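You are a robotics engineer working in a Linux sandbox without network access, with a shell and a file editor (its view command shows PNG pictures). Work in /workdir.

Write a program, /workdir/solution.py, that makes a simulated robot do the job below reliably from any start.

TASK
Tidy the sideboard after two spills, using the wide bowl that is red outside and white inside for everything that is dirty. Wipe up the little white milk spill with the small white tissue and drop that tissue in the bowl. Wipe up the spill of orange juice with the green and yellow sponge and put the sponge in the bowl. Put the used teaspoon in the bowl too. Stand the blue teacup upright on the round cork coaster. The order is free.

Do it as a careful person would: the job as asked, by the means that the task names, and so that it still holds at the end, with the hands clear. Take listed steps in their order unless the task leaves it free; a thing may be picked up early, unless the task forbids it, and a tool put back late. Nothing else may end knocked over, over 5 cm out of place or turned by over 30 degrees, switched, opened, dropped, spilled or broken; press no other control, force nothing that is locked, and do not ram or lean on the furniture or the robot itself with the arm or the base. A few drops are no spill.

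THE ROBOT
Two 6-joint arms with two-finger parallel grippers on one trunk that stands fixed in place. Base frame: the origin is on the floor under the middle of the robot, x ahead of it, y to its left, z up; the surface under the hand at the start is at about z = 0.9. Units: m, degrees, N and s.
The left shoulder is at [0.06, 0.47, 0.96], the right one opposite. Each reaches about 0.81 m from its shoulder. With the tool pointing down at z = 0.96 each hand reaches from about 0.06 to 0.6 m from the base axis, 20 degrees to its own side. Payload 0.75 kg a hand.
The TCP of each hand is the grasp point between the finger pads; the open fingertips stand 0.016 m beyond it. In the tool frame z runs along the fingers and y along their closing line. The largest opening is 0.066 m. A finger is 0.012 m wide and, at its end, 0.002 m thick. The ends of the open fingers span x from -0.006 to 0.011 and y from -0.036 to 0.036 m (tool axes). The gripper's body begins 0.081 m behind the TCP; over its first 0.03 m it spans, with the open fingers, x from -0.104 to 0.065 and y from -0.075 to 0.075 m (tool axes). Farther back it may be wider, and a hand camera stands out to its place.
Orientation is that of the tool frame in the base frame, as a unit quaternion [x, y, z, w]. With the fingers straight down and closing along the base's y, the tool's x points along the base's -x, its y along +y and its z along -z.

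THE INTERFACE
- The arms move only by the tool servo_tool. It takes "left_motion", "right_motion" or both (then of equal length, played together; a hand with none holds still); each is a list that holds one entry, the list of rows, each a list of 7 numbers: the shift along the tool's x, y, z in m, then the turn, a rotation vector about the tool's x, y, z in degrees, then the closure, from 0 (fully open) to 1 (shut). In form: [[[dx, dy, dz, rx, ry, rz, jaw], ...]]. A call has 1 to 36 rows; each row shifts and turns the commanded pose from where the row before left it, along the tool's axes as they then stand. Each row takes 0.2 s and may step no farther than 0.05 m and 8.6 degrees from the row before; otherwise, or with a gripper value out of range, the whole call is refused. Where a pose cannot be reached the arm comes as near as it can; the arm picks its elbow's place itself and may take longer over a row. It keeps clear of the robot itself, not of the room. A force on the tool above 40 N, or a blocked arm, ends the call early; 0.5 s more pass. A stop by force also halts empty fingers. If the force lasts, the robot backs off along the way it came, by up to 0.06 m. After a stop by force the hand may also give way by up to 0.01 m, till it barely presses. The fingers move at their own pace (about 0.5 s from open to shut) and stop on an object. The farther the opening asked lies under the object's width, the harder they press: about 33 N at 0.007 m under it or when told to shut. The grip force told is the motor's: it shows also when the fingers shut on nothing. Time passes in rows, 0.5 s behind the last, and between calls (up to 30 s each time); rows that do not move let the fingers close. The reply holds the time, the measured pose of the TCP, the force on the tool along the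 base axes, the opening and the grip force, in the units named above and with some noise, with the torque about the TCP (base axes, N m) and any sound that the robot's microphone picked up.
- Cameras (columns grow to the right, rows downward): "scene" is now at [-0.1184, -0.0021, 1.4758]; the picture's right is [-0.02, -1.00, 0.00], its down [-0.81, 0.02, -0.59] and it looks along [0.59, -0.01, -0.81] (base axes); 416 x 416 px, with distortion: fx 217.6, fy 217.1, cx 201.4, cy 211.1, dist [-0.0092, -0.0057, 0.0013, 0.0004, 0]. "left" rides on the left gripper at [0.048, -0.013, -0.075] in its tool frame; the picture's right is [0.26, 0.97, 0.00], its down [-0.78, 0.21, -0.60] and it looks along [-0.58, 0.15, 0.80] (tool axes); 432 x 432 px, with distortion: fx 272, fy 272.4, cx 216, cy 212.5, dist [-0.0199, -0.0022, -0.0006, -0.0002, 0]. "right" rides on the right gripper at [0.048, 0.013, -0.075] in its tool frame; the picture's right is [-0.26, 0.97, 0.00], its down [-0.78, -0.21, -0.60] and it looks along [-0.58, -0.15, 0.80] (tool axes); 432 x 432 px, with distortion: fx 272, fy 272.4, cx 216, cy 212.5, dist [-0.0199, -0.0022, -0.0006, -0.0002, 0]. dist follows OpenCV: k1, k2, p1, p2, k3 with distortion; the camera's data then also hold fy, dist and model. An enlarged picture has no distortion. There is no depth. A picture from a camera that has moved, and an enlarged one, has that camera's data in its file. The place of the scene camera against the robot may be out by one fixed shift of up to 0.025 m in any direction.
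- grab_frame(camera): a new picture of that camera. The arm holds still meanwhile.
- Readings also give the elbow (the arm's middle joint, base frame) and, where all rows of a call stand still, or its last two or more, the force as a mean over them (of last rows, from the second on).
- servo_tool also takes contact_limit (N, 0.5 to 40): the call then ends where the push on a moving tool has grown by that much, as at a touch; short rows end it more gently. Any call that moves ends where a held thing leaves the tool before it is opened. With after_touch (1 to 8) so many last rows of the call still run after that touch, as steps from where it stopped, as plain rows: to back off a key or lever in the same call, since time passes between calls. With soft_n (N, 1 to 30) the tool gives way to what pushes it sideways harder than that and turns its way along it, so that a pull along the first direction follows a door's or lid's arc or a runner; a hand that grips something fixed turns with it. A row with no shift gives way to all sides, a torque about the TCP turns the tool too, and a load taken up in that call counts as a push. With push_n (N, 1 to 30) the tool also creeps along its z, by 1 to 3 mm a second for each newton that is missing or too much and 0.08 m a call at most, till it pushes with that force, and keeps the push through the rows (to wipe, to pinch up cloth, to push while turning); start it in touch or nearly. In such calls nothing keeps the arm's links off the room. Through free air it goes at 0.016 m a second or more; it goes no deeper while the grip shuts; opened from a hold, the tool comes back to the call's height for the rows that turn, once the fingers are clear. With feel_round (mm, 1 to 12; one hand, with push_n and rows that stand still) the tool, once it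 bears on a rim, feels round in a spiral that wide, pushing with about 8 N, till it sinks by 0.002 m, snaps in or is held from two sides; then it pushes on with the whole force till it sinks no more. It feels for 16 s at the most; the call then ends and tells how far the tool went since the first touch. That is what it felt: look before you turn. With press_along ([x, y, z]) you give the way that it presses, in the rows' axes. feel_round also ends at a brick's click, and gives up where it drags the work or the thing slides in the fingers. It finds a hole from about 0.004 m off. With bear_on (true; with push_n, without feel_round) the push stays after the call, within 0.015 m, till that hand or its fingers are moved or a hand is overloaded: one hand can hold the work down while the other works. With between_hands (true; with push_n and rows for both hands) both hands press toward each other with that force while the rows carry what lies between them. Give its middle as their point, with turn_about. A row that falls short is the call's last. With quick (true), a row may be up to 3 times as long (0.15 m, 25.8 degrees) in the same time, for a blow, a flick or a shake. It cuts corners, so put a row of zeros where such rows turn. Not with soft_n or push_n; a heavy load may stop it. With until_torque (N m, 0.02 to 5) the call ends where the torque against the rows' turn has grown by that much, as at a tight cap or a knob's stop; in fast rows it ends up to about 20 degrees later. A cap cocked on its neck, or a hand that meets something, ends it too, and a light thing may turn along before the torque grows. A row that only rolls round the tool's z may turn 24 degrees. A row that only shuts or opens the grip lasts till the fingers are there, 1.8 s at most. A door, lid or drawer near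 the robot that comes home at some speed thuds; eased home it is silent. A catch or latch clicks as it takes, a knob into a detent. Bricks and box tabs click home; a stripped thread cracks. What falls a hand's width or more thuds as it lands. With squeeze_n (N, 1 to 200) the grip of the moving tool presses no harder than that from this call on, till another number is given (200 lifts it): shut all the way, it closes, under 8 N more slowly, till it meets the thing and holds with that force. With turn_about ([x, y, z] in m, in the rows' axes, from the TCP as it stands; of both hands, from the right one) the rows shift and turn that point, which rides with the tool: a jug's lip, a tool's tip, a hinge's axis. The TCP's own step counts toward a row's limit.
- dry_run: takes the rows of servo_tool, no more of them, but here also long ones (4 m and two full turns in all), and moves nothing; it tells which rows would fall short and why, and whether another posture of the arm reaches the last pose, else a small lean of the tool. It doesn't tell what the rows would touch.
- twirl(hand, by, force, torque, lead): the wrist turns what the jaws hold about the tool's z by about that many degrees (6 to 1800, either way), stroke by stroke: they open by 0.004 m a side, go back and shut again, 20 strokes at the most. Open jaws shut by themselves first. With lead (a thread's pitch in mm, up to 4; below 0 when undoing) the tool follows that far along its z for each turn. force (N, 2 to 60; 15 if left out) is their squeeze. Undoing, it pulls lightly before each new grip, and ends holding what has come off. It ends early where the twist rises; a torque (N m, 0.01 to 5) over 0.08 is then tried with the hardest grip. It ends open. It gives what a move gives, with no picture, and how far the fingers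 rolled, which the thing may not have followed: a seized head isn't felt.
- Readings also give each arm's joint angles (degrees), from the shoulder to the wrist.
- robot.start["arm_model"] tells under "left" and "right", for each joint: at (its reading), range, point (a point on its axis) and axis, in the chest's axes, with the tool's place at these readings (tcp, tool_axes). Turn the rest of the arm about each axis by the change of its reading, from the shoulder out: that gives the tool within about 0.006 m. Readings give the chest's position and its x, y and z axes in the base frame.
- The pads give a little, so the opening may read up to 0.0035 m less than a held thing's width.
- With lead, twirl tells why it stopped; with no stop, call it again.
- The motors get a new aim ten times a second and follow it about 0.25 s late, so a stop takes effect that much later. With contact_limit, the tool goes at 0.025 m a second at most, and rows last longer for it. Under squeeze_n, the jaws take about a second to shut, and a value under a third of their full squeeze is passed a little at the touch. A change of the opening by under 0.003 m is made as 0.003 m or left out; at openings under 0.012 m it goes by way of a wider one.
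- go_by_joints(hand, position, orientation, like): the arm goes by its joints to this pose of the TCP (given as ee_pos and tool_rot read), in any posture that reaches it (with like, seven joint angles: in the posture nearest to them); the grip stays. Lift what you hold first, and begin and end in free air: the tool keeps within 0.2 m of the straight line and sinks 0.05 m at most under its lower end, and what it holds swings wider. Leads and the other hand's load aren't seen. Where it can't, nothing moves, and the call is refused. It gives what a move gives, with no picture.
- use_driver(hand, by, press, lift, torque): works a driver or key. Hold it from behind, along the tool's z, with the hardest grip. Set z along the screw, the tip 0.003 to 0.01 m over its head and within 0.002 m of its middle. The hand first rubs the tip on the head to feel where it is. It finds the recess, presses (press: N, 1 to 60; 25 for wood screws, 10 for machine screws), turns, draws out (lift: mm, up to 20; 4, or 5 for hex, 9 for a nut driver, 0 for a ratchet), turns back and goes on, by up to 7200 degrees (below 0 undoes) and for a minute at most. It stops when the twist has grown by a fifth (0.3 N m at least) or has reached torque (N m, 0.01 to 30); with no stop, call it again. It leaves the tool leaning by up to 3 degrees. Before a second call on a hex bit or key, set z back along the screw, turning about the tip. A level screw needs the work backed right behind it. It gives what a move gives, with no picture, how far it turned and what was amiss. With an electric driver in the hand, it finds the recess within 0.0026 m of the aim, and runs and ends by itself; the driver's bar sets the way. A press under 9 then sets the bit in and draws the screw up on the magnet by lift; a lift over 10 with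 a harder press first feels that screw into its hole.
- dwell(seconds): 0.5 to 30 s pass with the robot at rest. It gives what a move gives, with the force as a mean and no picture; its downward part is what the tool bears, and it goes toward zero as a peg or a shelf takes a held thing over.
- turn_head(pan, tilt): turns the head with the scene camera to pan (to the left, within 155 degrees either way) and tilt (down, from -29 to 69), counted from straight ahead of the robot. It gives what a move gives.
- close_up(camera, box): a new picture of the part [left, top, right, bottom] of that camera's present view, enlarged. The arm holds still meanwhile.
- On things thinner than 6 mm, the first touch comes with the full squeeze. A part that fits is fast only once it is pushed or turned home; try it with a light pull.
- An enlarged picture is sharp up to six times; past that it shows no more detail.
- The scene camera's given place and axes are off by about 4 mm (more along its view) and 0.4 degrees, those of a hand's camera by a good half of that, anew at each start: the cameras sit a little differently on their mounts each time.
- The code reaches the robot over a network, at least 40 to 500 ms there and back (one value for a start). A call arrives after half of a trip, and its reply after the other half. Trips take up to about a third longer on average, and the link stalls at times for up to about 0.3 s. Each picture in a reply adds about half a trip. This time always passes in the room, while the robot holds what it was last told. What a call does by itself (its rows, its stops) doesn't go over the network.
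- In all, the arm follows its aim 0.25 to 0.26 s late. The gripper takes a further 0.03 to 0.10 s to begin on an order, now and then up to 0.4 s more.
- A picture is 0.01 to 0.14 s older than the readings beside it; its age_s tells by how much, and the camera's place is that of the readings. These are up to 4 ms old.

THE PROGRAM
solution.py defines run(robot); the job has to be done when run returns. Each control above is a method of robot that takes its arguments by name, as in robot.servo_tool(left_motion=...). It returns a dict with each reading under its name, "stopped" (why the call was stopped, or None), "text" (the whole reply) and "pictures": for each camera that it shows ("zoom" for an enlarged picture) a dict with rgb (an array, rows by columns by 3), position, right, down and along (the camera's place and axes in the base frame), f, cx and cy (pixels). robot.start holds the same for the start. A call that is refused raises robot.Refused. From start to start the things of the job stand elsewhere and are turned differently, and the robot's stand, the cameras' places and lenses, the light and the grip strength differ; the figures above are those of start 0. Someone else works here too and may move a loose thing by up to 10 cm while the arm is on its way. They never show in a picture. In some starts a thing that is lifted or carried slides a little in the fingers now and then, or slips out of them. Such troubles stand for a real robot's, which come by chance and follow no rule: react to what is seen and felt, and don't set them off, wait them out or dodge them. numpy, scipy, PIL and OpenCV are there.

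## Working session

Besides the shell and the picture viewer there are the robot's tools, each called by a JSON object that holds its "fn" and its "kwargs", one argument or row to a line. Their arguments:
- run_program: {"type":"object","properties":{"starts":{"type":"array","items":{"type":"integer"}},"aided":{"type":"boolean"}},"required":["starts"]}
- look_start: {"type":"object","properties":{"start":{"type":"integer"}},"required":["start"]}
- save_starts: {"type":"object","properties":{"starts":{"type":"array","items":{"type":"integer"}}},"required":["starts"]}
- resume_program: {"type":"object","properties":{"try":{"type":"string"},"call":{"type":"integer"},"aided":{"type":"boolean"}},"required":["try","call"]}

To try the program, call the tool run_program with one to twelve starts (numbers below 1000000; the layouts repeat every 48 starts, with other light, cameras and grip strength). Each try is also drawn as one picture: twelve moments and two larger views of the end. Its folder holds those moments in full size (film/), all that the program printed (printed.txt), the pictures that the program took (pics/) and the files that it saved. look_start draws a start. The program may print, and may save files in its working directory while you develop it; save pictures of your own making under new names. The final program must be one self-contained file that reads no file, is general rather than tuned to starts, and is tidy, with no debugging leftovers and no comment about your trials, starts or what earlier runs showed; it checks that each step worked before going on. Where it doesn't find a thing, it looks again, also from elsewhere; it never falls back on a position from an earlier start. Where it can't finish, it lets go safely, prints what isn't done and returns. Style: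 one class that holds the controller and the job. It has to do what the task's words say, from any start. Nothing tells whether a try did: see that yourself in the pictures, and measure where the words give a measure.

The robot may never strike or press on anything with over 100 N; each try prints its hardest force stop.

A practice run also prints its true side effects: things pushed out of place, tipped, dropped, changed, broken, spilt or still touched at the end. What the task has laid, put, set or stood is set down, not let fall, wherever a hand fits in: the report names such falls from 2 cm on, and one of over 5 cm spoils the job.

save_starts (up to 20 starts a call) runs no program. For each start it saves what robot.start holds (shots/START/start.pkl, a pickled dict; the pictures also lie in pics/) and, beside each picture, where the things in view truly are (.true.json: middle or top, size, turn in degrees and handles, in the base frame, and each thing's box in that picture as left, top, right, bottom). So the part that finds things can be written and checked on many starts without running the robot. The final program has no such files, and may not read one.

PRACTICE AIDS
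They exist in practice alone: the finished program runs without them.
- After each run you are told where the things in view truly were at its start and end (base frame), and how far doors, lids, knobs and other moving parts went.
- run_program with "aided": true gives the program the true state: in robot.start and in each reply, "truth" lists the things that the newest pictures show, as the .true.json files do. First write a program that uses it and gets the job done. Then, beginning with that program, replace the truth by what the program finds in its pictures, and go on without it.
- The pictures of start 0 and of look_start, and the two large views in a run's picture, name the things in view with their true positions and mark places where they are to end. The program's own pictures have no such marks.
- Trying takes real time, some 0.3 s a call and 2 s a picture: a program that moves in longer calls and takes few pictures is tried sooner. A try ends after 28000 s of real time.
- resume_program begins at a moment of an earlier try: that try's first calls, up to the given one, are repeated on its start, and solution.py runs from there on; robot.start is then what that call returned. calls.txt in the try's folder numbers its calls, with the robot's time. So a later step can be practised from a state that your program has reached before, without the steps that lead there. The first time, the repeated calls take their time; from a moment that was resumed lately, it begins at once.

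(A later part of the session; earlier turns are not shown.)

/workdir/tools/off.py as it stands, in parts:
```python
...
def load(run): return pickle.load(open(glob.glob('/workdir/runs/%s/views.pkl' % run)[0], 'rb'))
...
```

View /tmp/pair4.png

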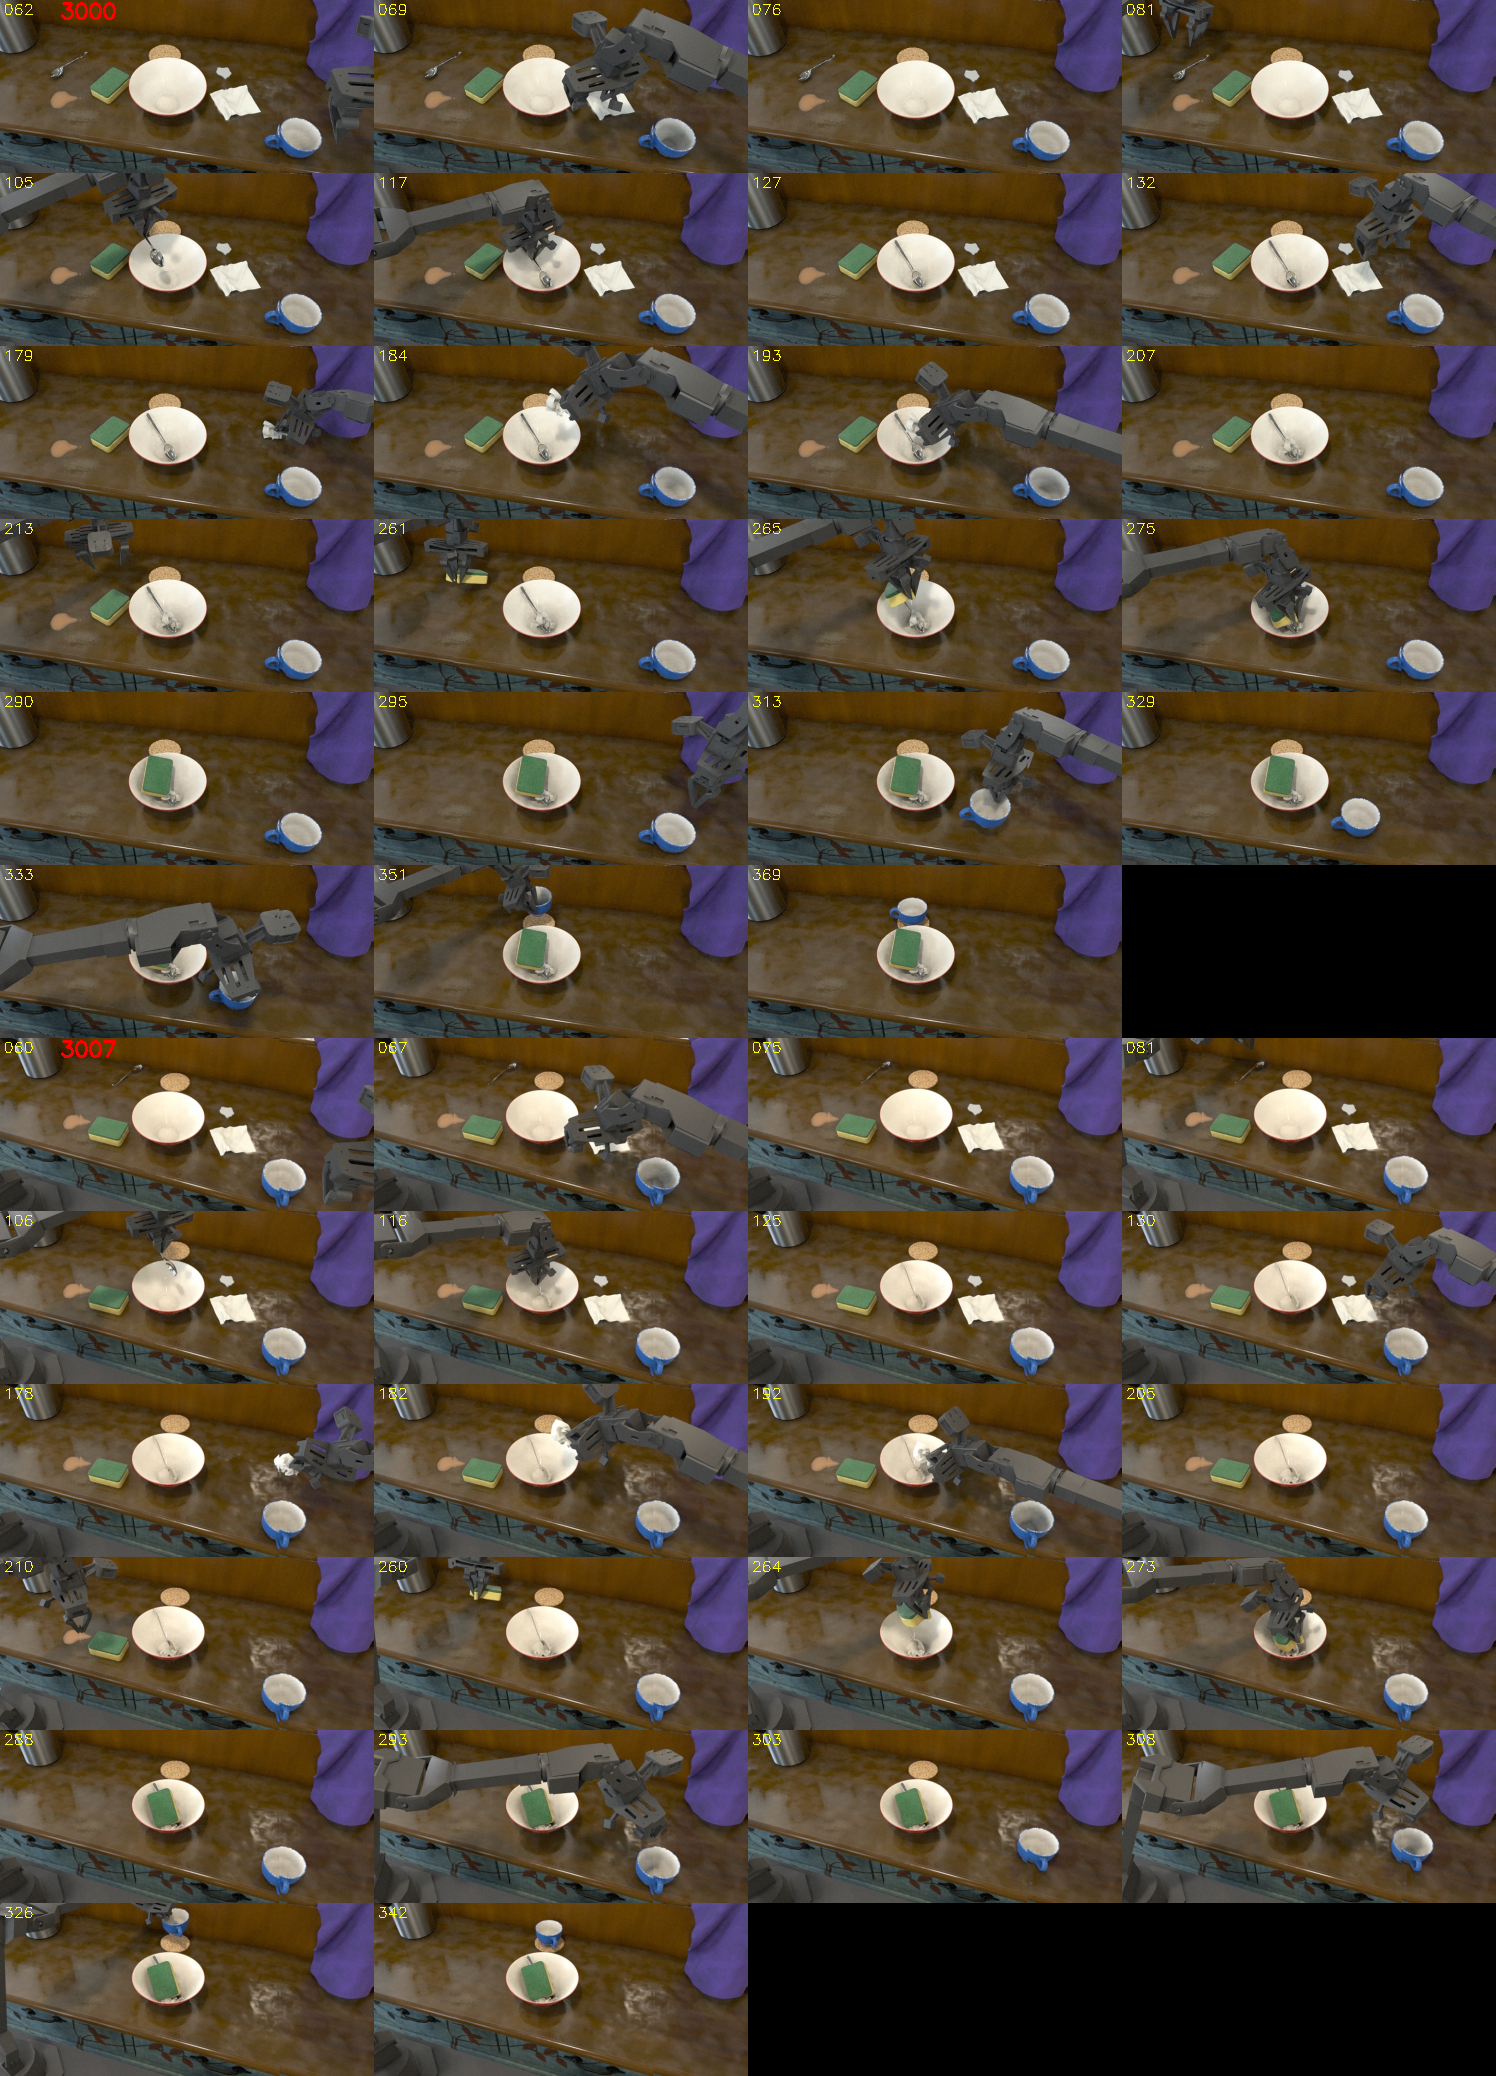

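View /tmp/pair5.png

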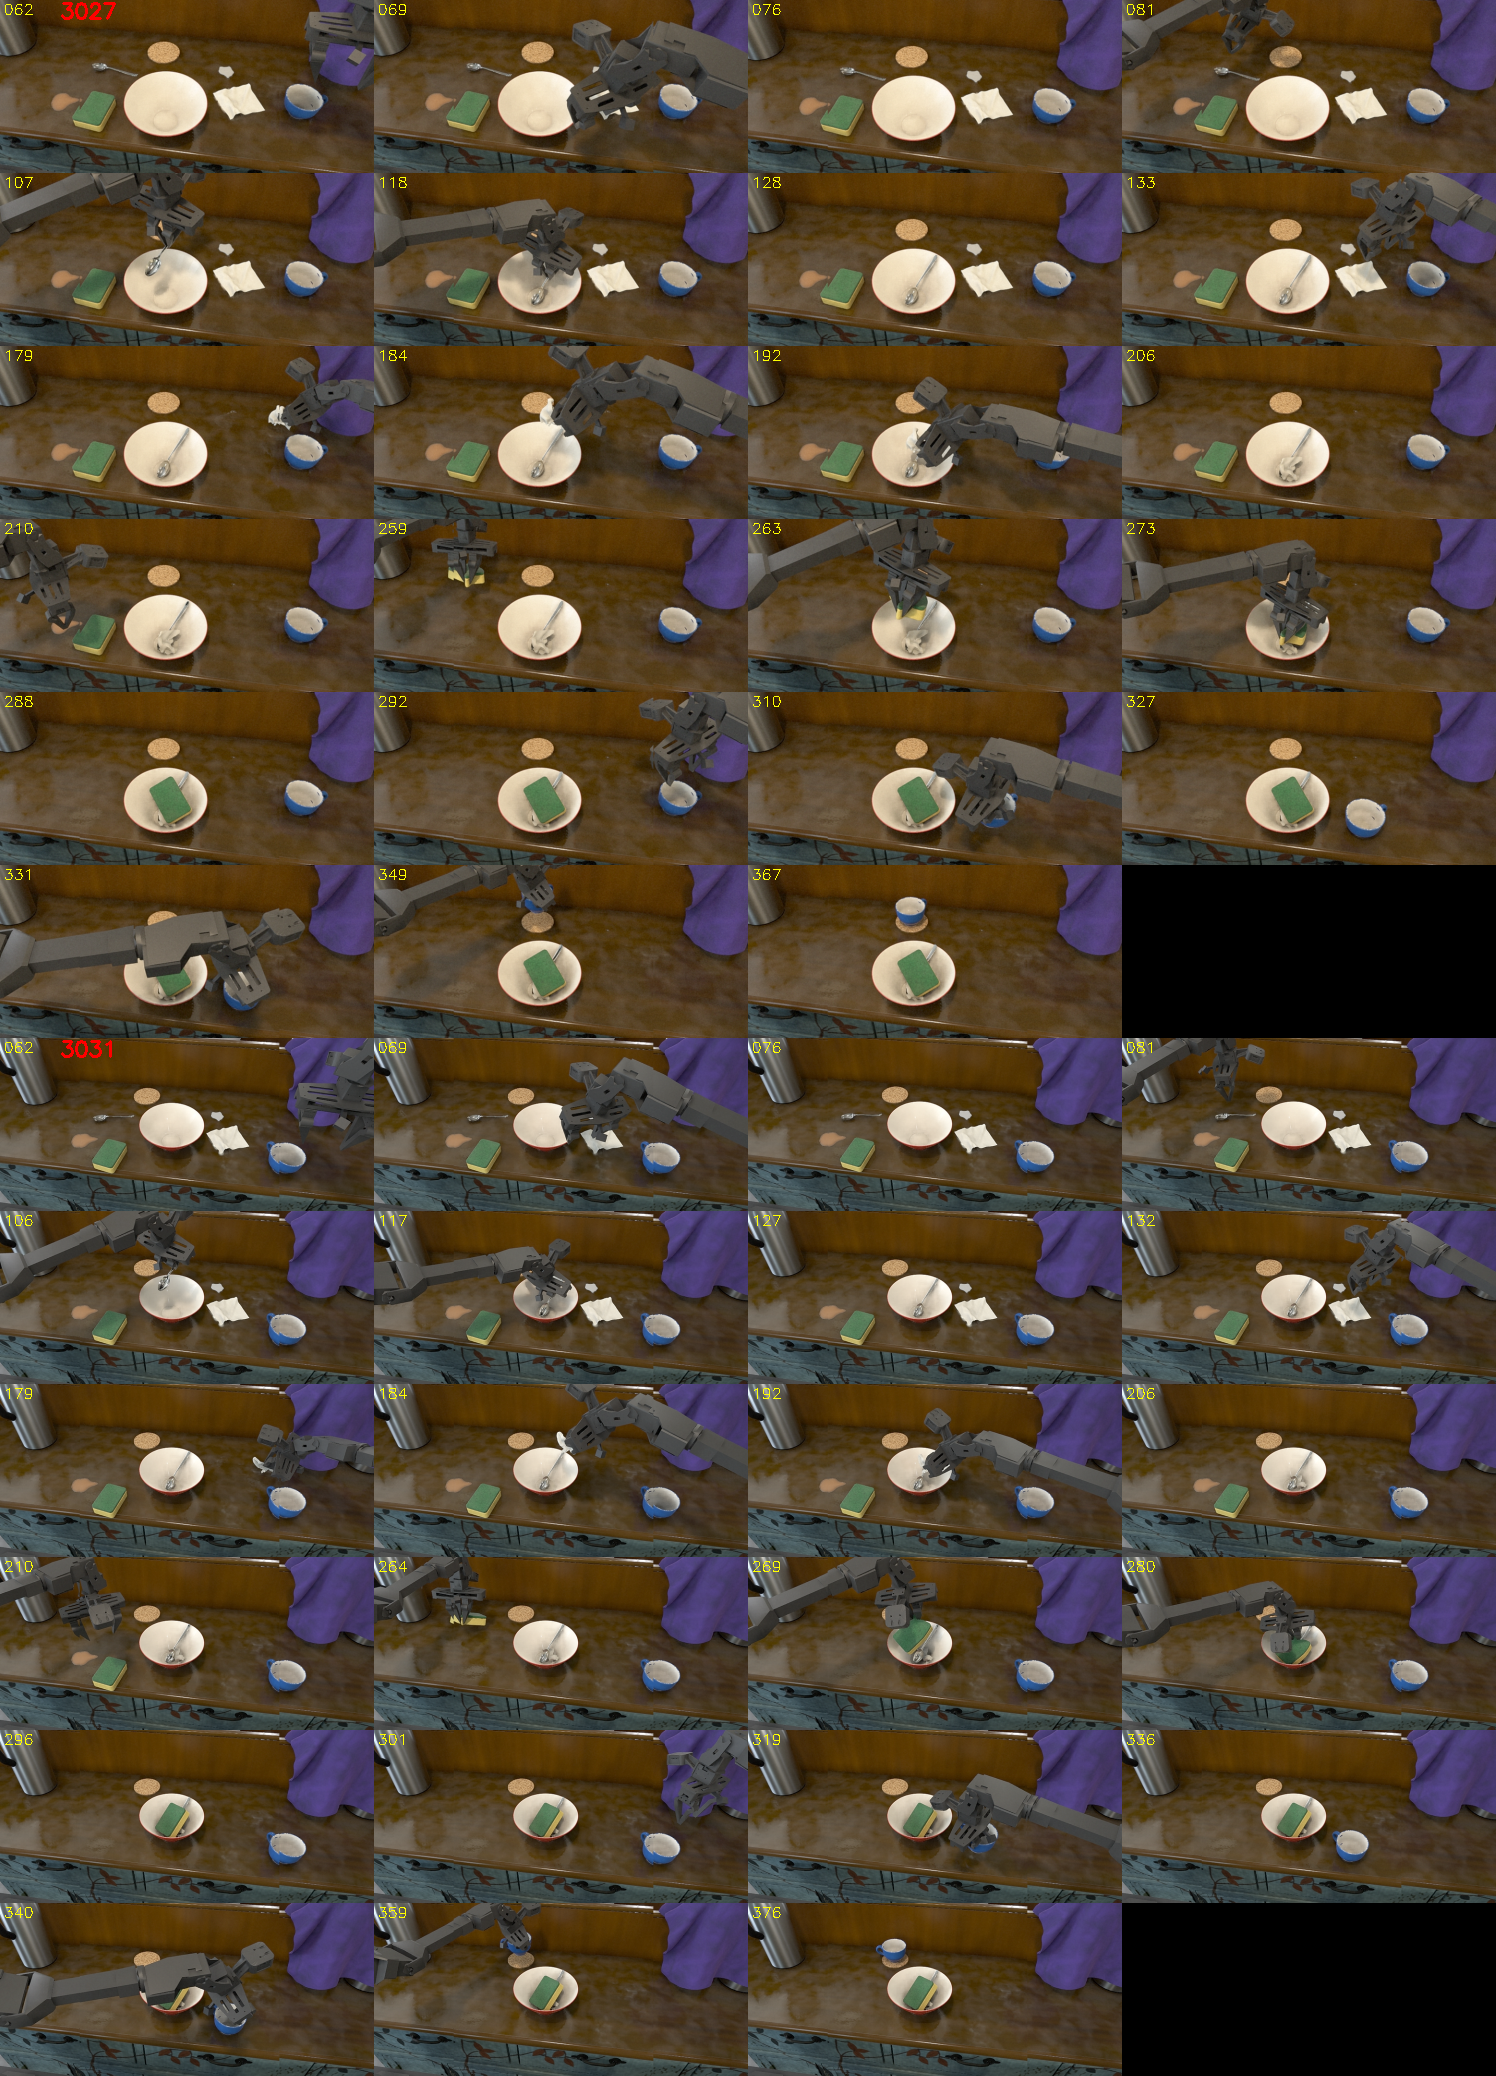

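```bash
cd /workdir && python - <<'E'
import glob,json,cv2,numpy as np
rows=[]
for s,a,b in ((3011,80,93),(3021,80,93),(3036,80,93),(3021,226,238),(3040,340,352)):
    ims=[]
    for f in sorted(glob.glob(f'runs/057_start{s}/pics/*.png'),key=lambda f:int(f.split('/')[-1].split('_')[0])):
        n=int(f.split('/')[-1].split('_')[0])
        if a<=n<=b and ('left' in f or 'right' in f):
            j=json.load(open(f[:-4]+'.json')); print(s,f.split('/')[-1],np.round(j['position'],3))
for s in (3011,3021,3036):
    print(s,open(f'runs/057_start{s}/calls.txt').read().splitlines()[81:96])
print(open('runs/057_start3021/calls.txt').read().splitlines()[205:232])
E
```

```text
3011 085_left.png [0.467 0.359 1.116]
3011 089_left.png [0.486 0.351 1.061]
3021 085_left.png [0.489 0.196 1.062]
3021 089_left.png [0.491 0.195 1.006]
3036 085_left.png [0.53  0.311 1.1  ]
3036 089_left.png [0.556 0.424 1.035]
3021 231_left.png [0.21  0.207 1.105]
3021 235_left.png [0.209 0.21  1.032]
3040 345_left.png [0.234 0.032 1.113]
3040 348_left.png [ 0.239 -0.012  1.04 ]
3011 ['82 107.1 s servo_tool', '83 107.2 s close_up', '84 107.3 s close_up', '85 107.5 s close_up', '86 109.0 s dwell', '87 109.1 s grab_frame', '88 112.2 s servo_tool', '89 113.3 s dwell', '90 113.4 s grab_frame', '91 114.3 s servo_tool', '92 115.8 s servo_tool', '93 116.6 s servo_tool', '94 117.4 s servo_tool', '95 118.2 s servo_tool', '96 119.1 s servo_tool']
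3021 ['82 107.7 s servo_tool', '83 107.9 s close_up', '84 108.2 s close_up', '85 108.4 s close_up', '86 110.0 s dwell', '87 110.2 s grab_frame', '88 113.5 s servo_tool', '89 114.7 s dwell', '90 114.8 s grab_frame', '91 116.5 s servo_tool', '92 117.4 s servo_tool', '93 118.3 s servo_tool', '94 119.2 s servo_tool', '95 120.1 s servo_tool', '96 121.0 s servo_tool']
3036 ['82 113.7 s servo_tool', '83 113.8 s close_up', '84 114.0 s close_up', '85 114.2 s close_up', '86 115.8 s dwell', '87 115.9 s grab_frame', '88 118.9 s servo_tool', '89 120.1 s dwell', '90 120.2 s grab_frame', '91 121.2 s servo_tool', '92 122.4 s servo_tool', '93 123.2 s servo_tool', '94 124.1 s servo_tool', '95 125.0 s servo_tool', '96 125.8 s servo_tool']
['206 283.4 s servo_tool', '207 283.6 s close_up', '208 283.9 s close_up', '209 284.1 s close_up', '210 293.5 s servo_tool', '211 293.7 s close_up', '212 293.9 s close_up', '213 294.2 s close_up', '214 295.8 s dwell', '215 295.9 s grab_frame', '216 300.3 s servo_tool', '217 301.5 s dwell', '218 301.7 s grab_frame', '219 303.3 s servo_tool', '220 304.2 s servo_tool', '221 305.1 s servo_tool', '222 306.1 s servo_tool', '223 307.2 s servo_tool', '224 308.1 s servo_tool', '225 308.9 s servo_tool', '226 309.9 s servo_tool', '227 311.1 s servo_tool', '228 312.0 s servo_tool', '229 313.2 s servo_tool', '230 314.2 s servo_tool', '231 315.1 s servo_tool', '232 316.0 s servo_tool']
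```

```bash
cd /workdir && python - <<'E'
import glob,json,cv2,numpy as np
num=lambda f:int(f.split('/')[-1].split('_')[0])
rows=[]
for s,a,b in ((3011,81,93),(3021,81,93),(3036,81,93),(3021,227,238),(3040,341,352),(3007,293,303)):
    d=f'runs/057_start{s}'
    Z=sorted(map(num,glob.glob(d+'/pics/*_zoom.png')))
    C=[l.split() for l in open(d+'/calls.txt')]
    cu=[i for i,c in enumerate(C) if c[3]=='close_up']
    i,j=cu[Z.index(a)],cu[Z.index(b)]
    print(s,[(c[1],c[3]) for c in C[i+3:j]])
    ims=[cv2.resize(cv2.imread(f),(300,300)) for f in sorted(glob.glob(d+'/pics/*_left.png'),key=num) if a<=num(f)<=b]
    r=np.hstack(ims[:2]); cv2.putText(r,str(s),(3,20),0,.7,(0,255,255),2); rows.append(r)
cv2.imwrite('/tmp/hand.png',np.vstack([np.hstack(rows[i:i+2]) for i in (0,2,4)]))
E
grep -n "def approach" -A48 solution.py | head -90
```

```text
3011 [('83.4', 'dwell'), ('83.5', 'grab_frame'), ('86.6', 'servo_tool'), ('87.7', 'dwell'), ('87.8', 'grab_frame'), ('89.8', 'servo_tool'), ('97.2', 'servo_tool')]
3021 [('90.1', 'dwell'), ('90.3', 'grab_frame'), ('93.6', 'servo_tool'), ('94.8', 'dwell'), ('95.0', 'grab_frame'), ('97.0', 'servo_tool'), ('101.0', 'servo_tool')]
3036 [('83.7', 'dwell'), ('83.8', 'grab_frame'), ('93.5', 'servo_tool'), ('94.7', 'dwell'), ('94.8', 'grab_frame'), ('97.0', 'servo_tool'), ('103.4', 'servo_tool')]
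3021 [('269.9', 'dwell'), ('270.1', 'grab_frame'), ('274.4', 'servo_tool'), ('275.7', 'dwell'), ('275.8', 'grab_frame'), ('277.9', 'servo_tool'), ('283.4', 'servo_tool')]
3040 [('422.4', 'dwell'), ('422.5', 'grab_frame'), ('425.2', 'servo_tool'), ('426.3', 'dwell'), ('426.5', 'grab_frame'), ('428.5', 'servo_tool'), ('436.0', 'servo_tool')]
3007 [('327.3', 'dwell'), ('327.4', 'grab_frame'), ('329.1', 'servo_tool'), ('330.2', 'dwell'), ('330.3', 'grab_frame'), ('332.1', 'servo_tool'), ('338.6', 'servo_tool')]
```

View /tmp/hand.png

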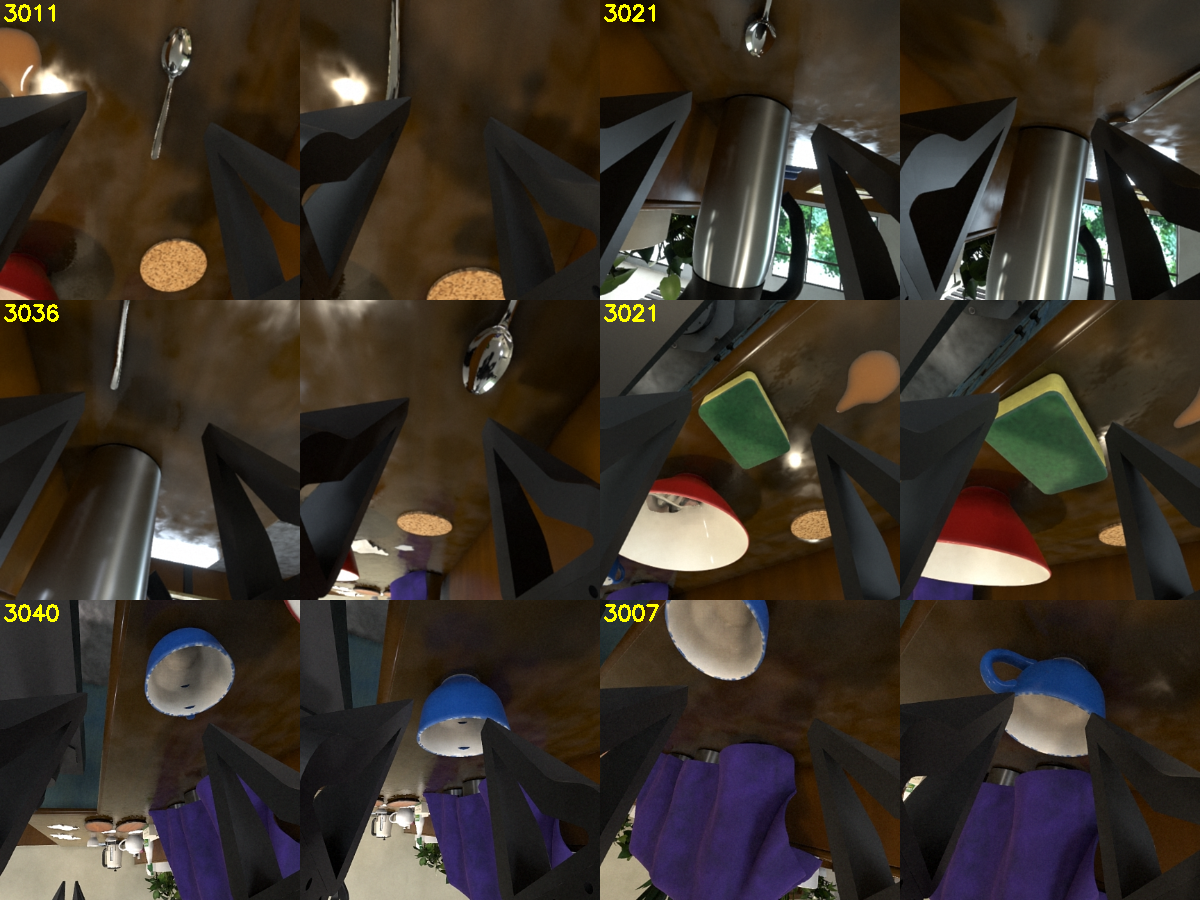

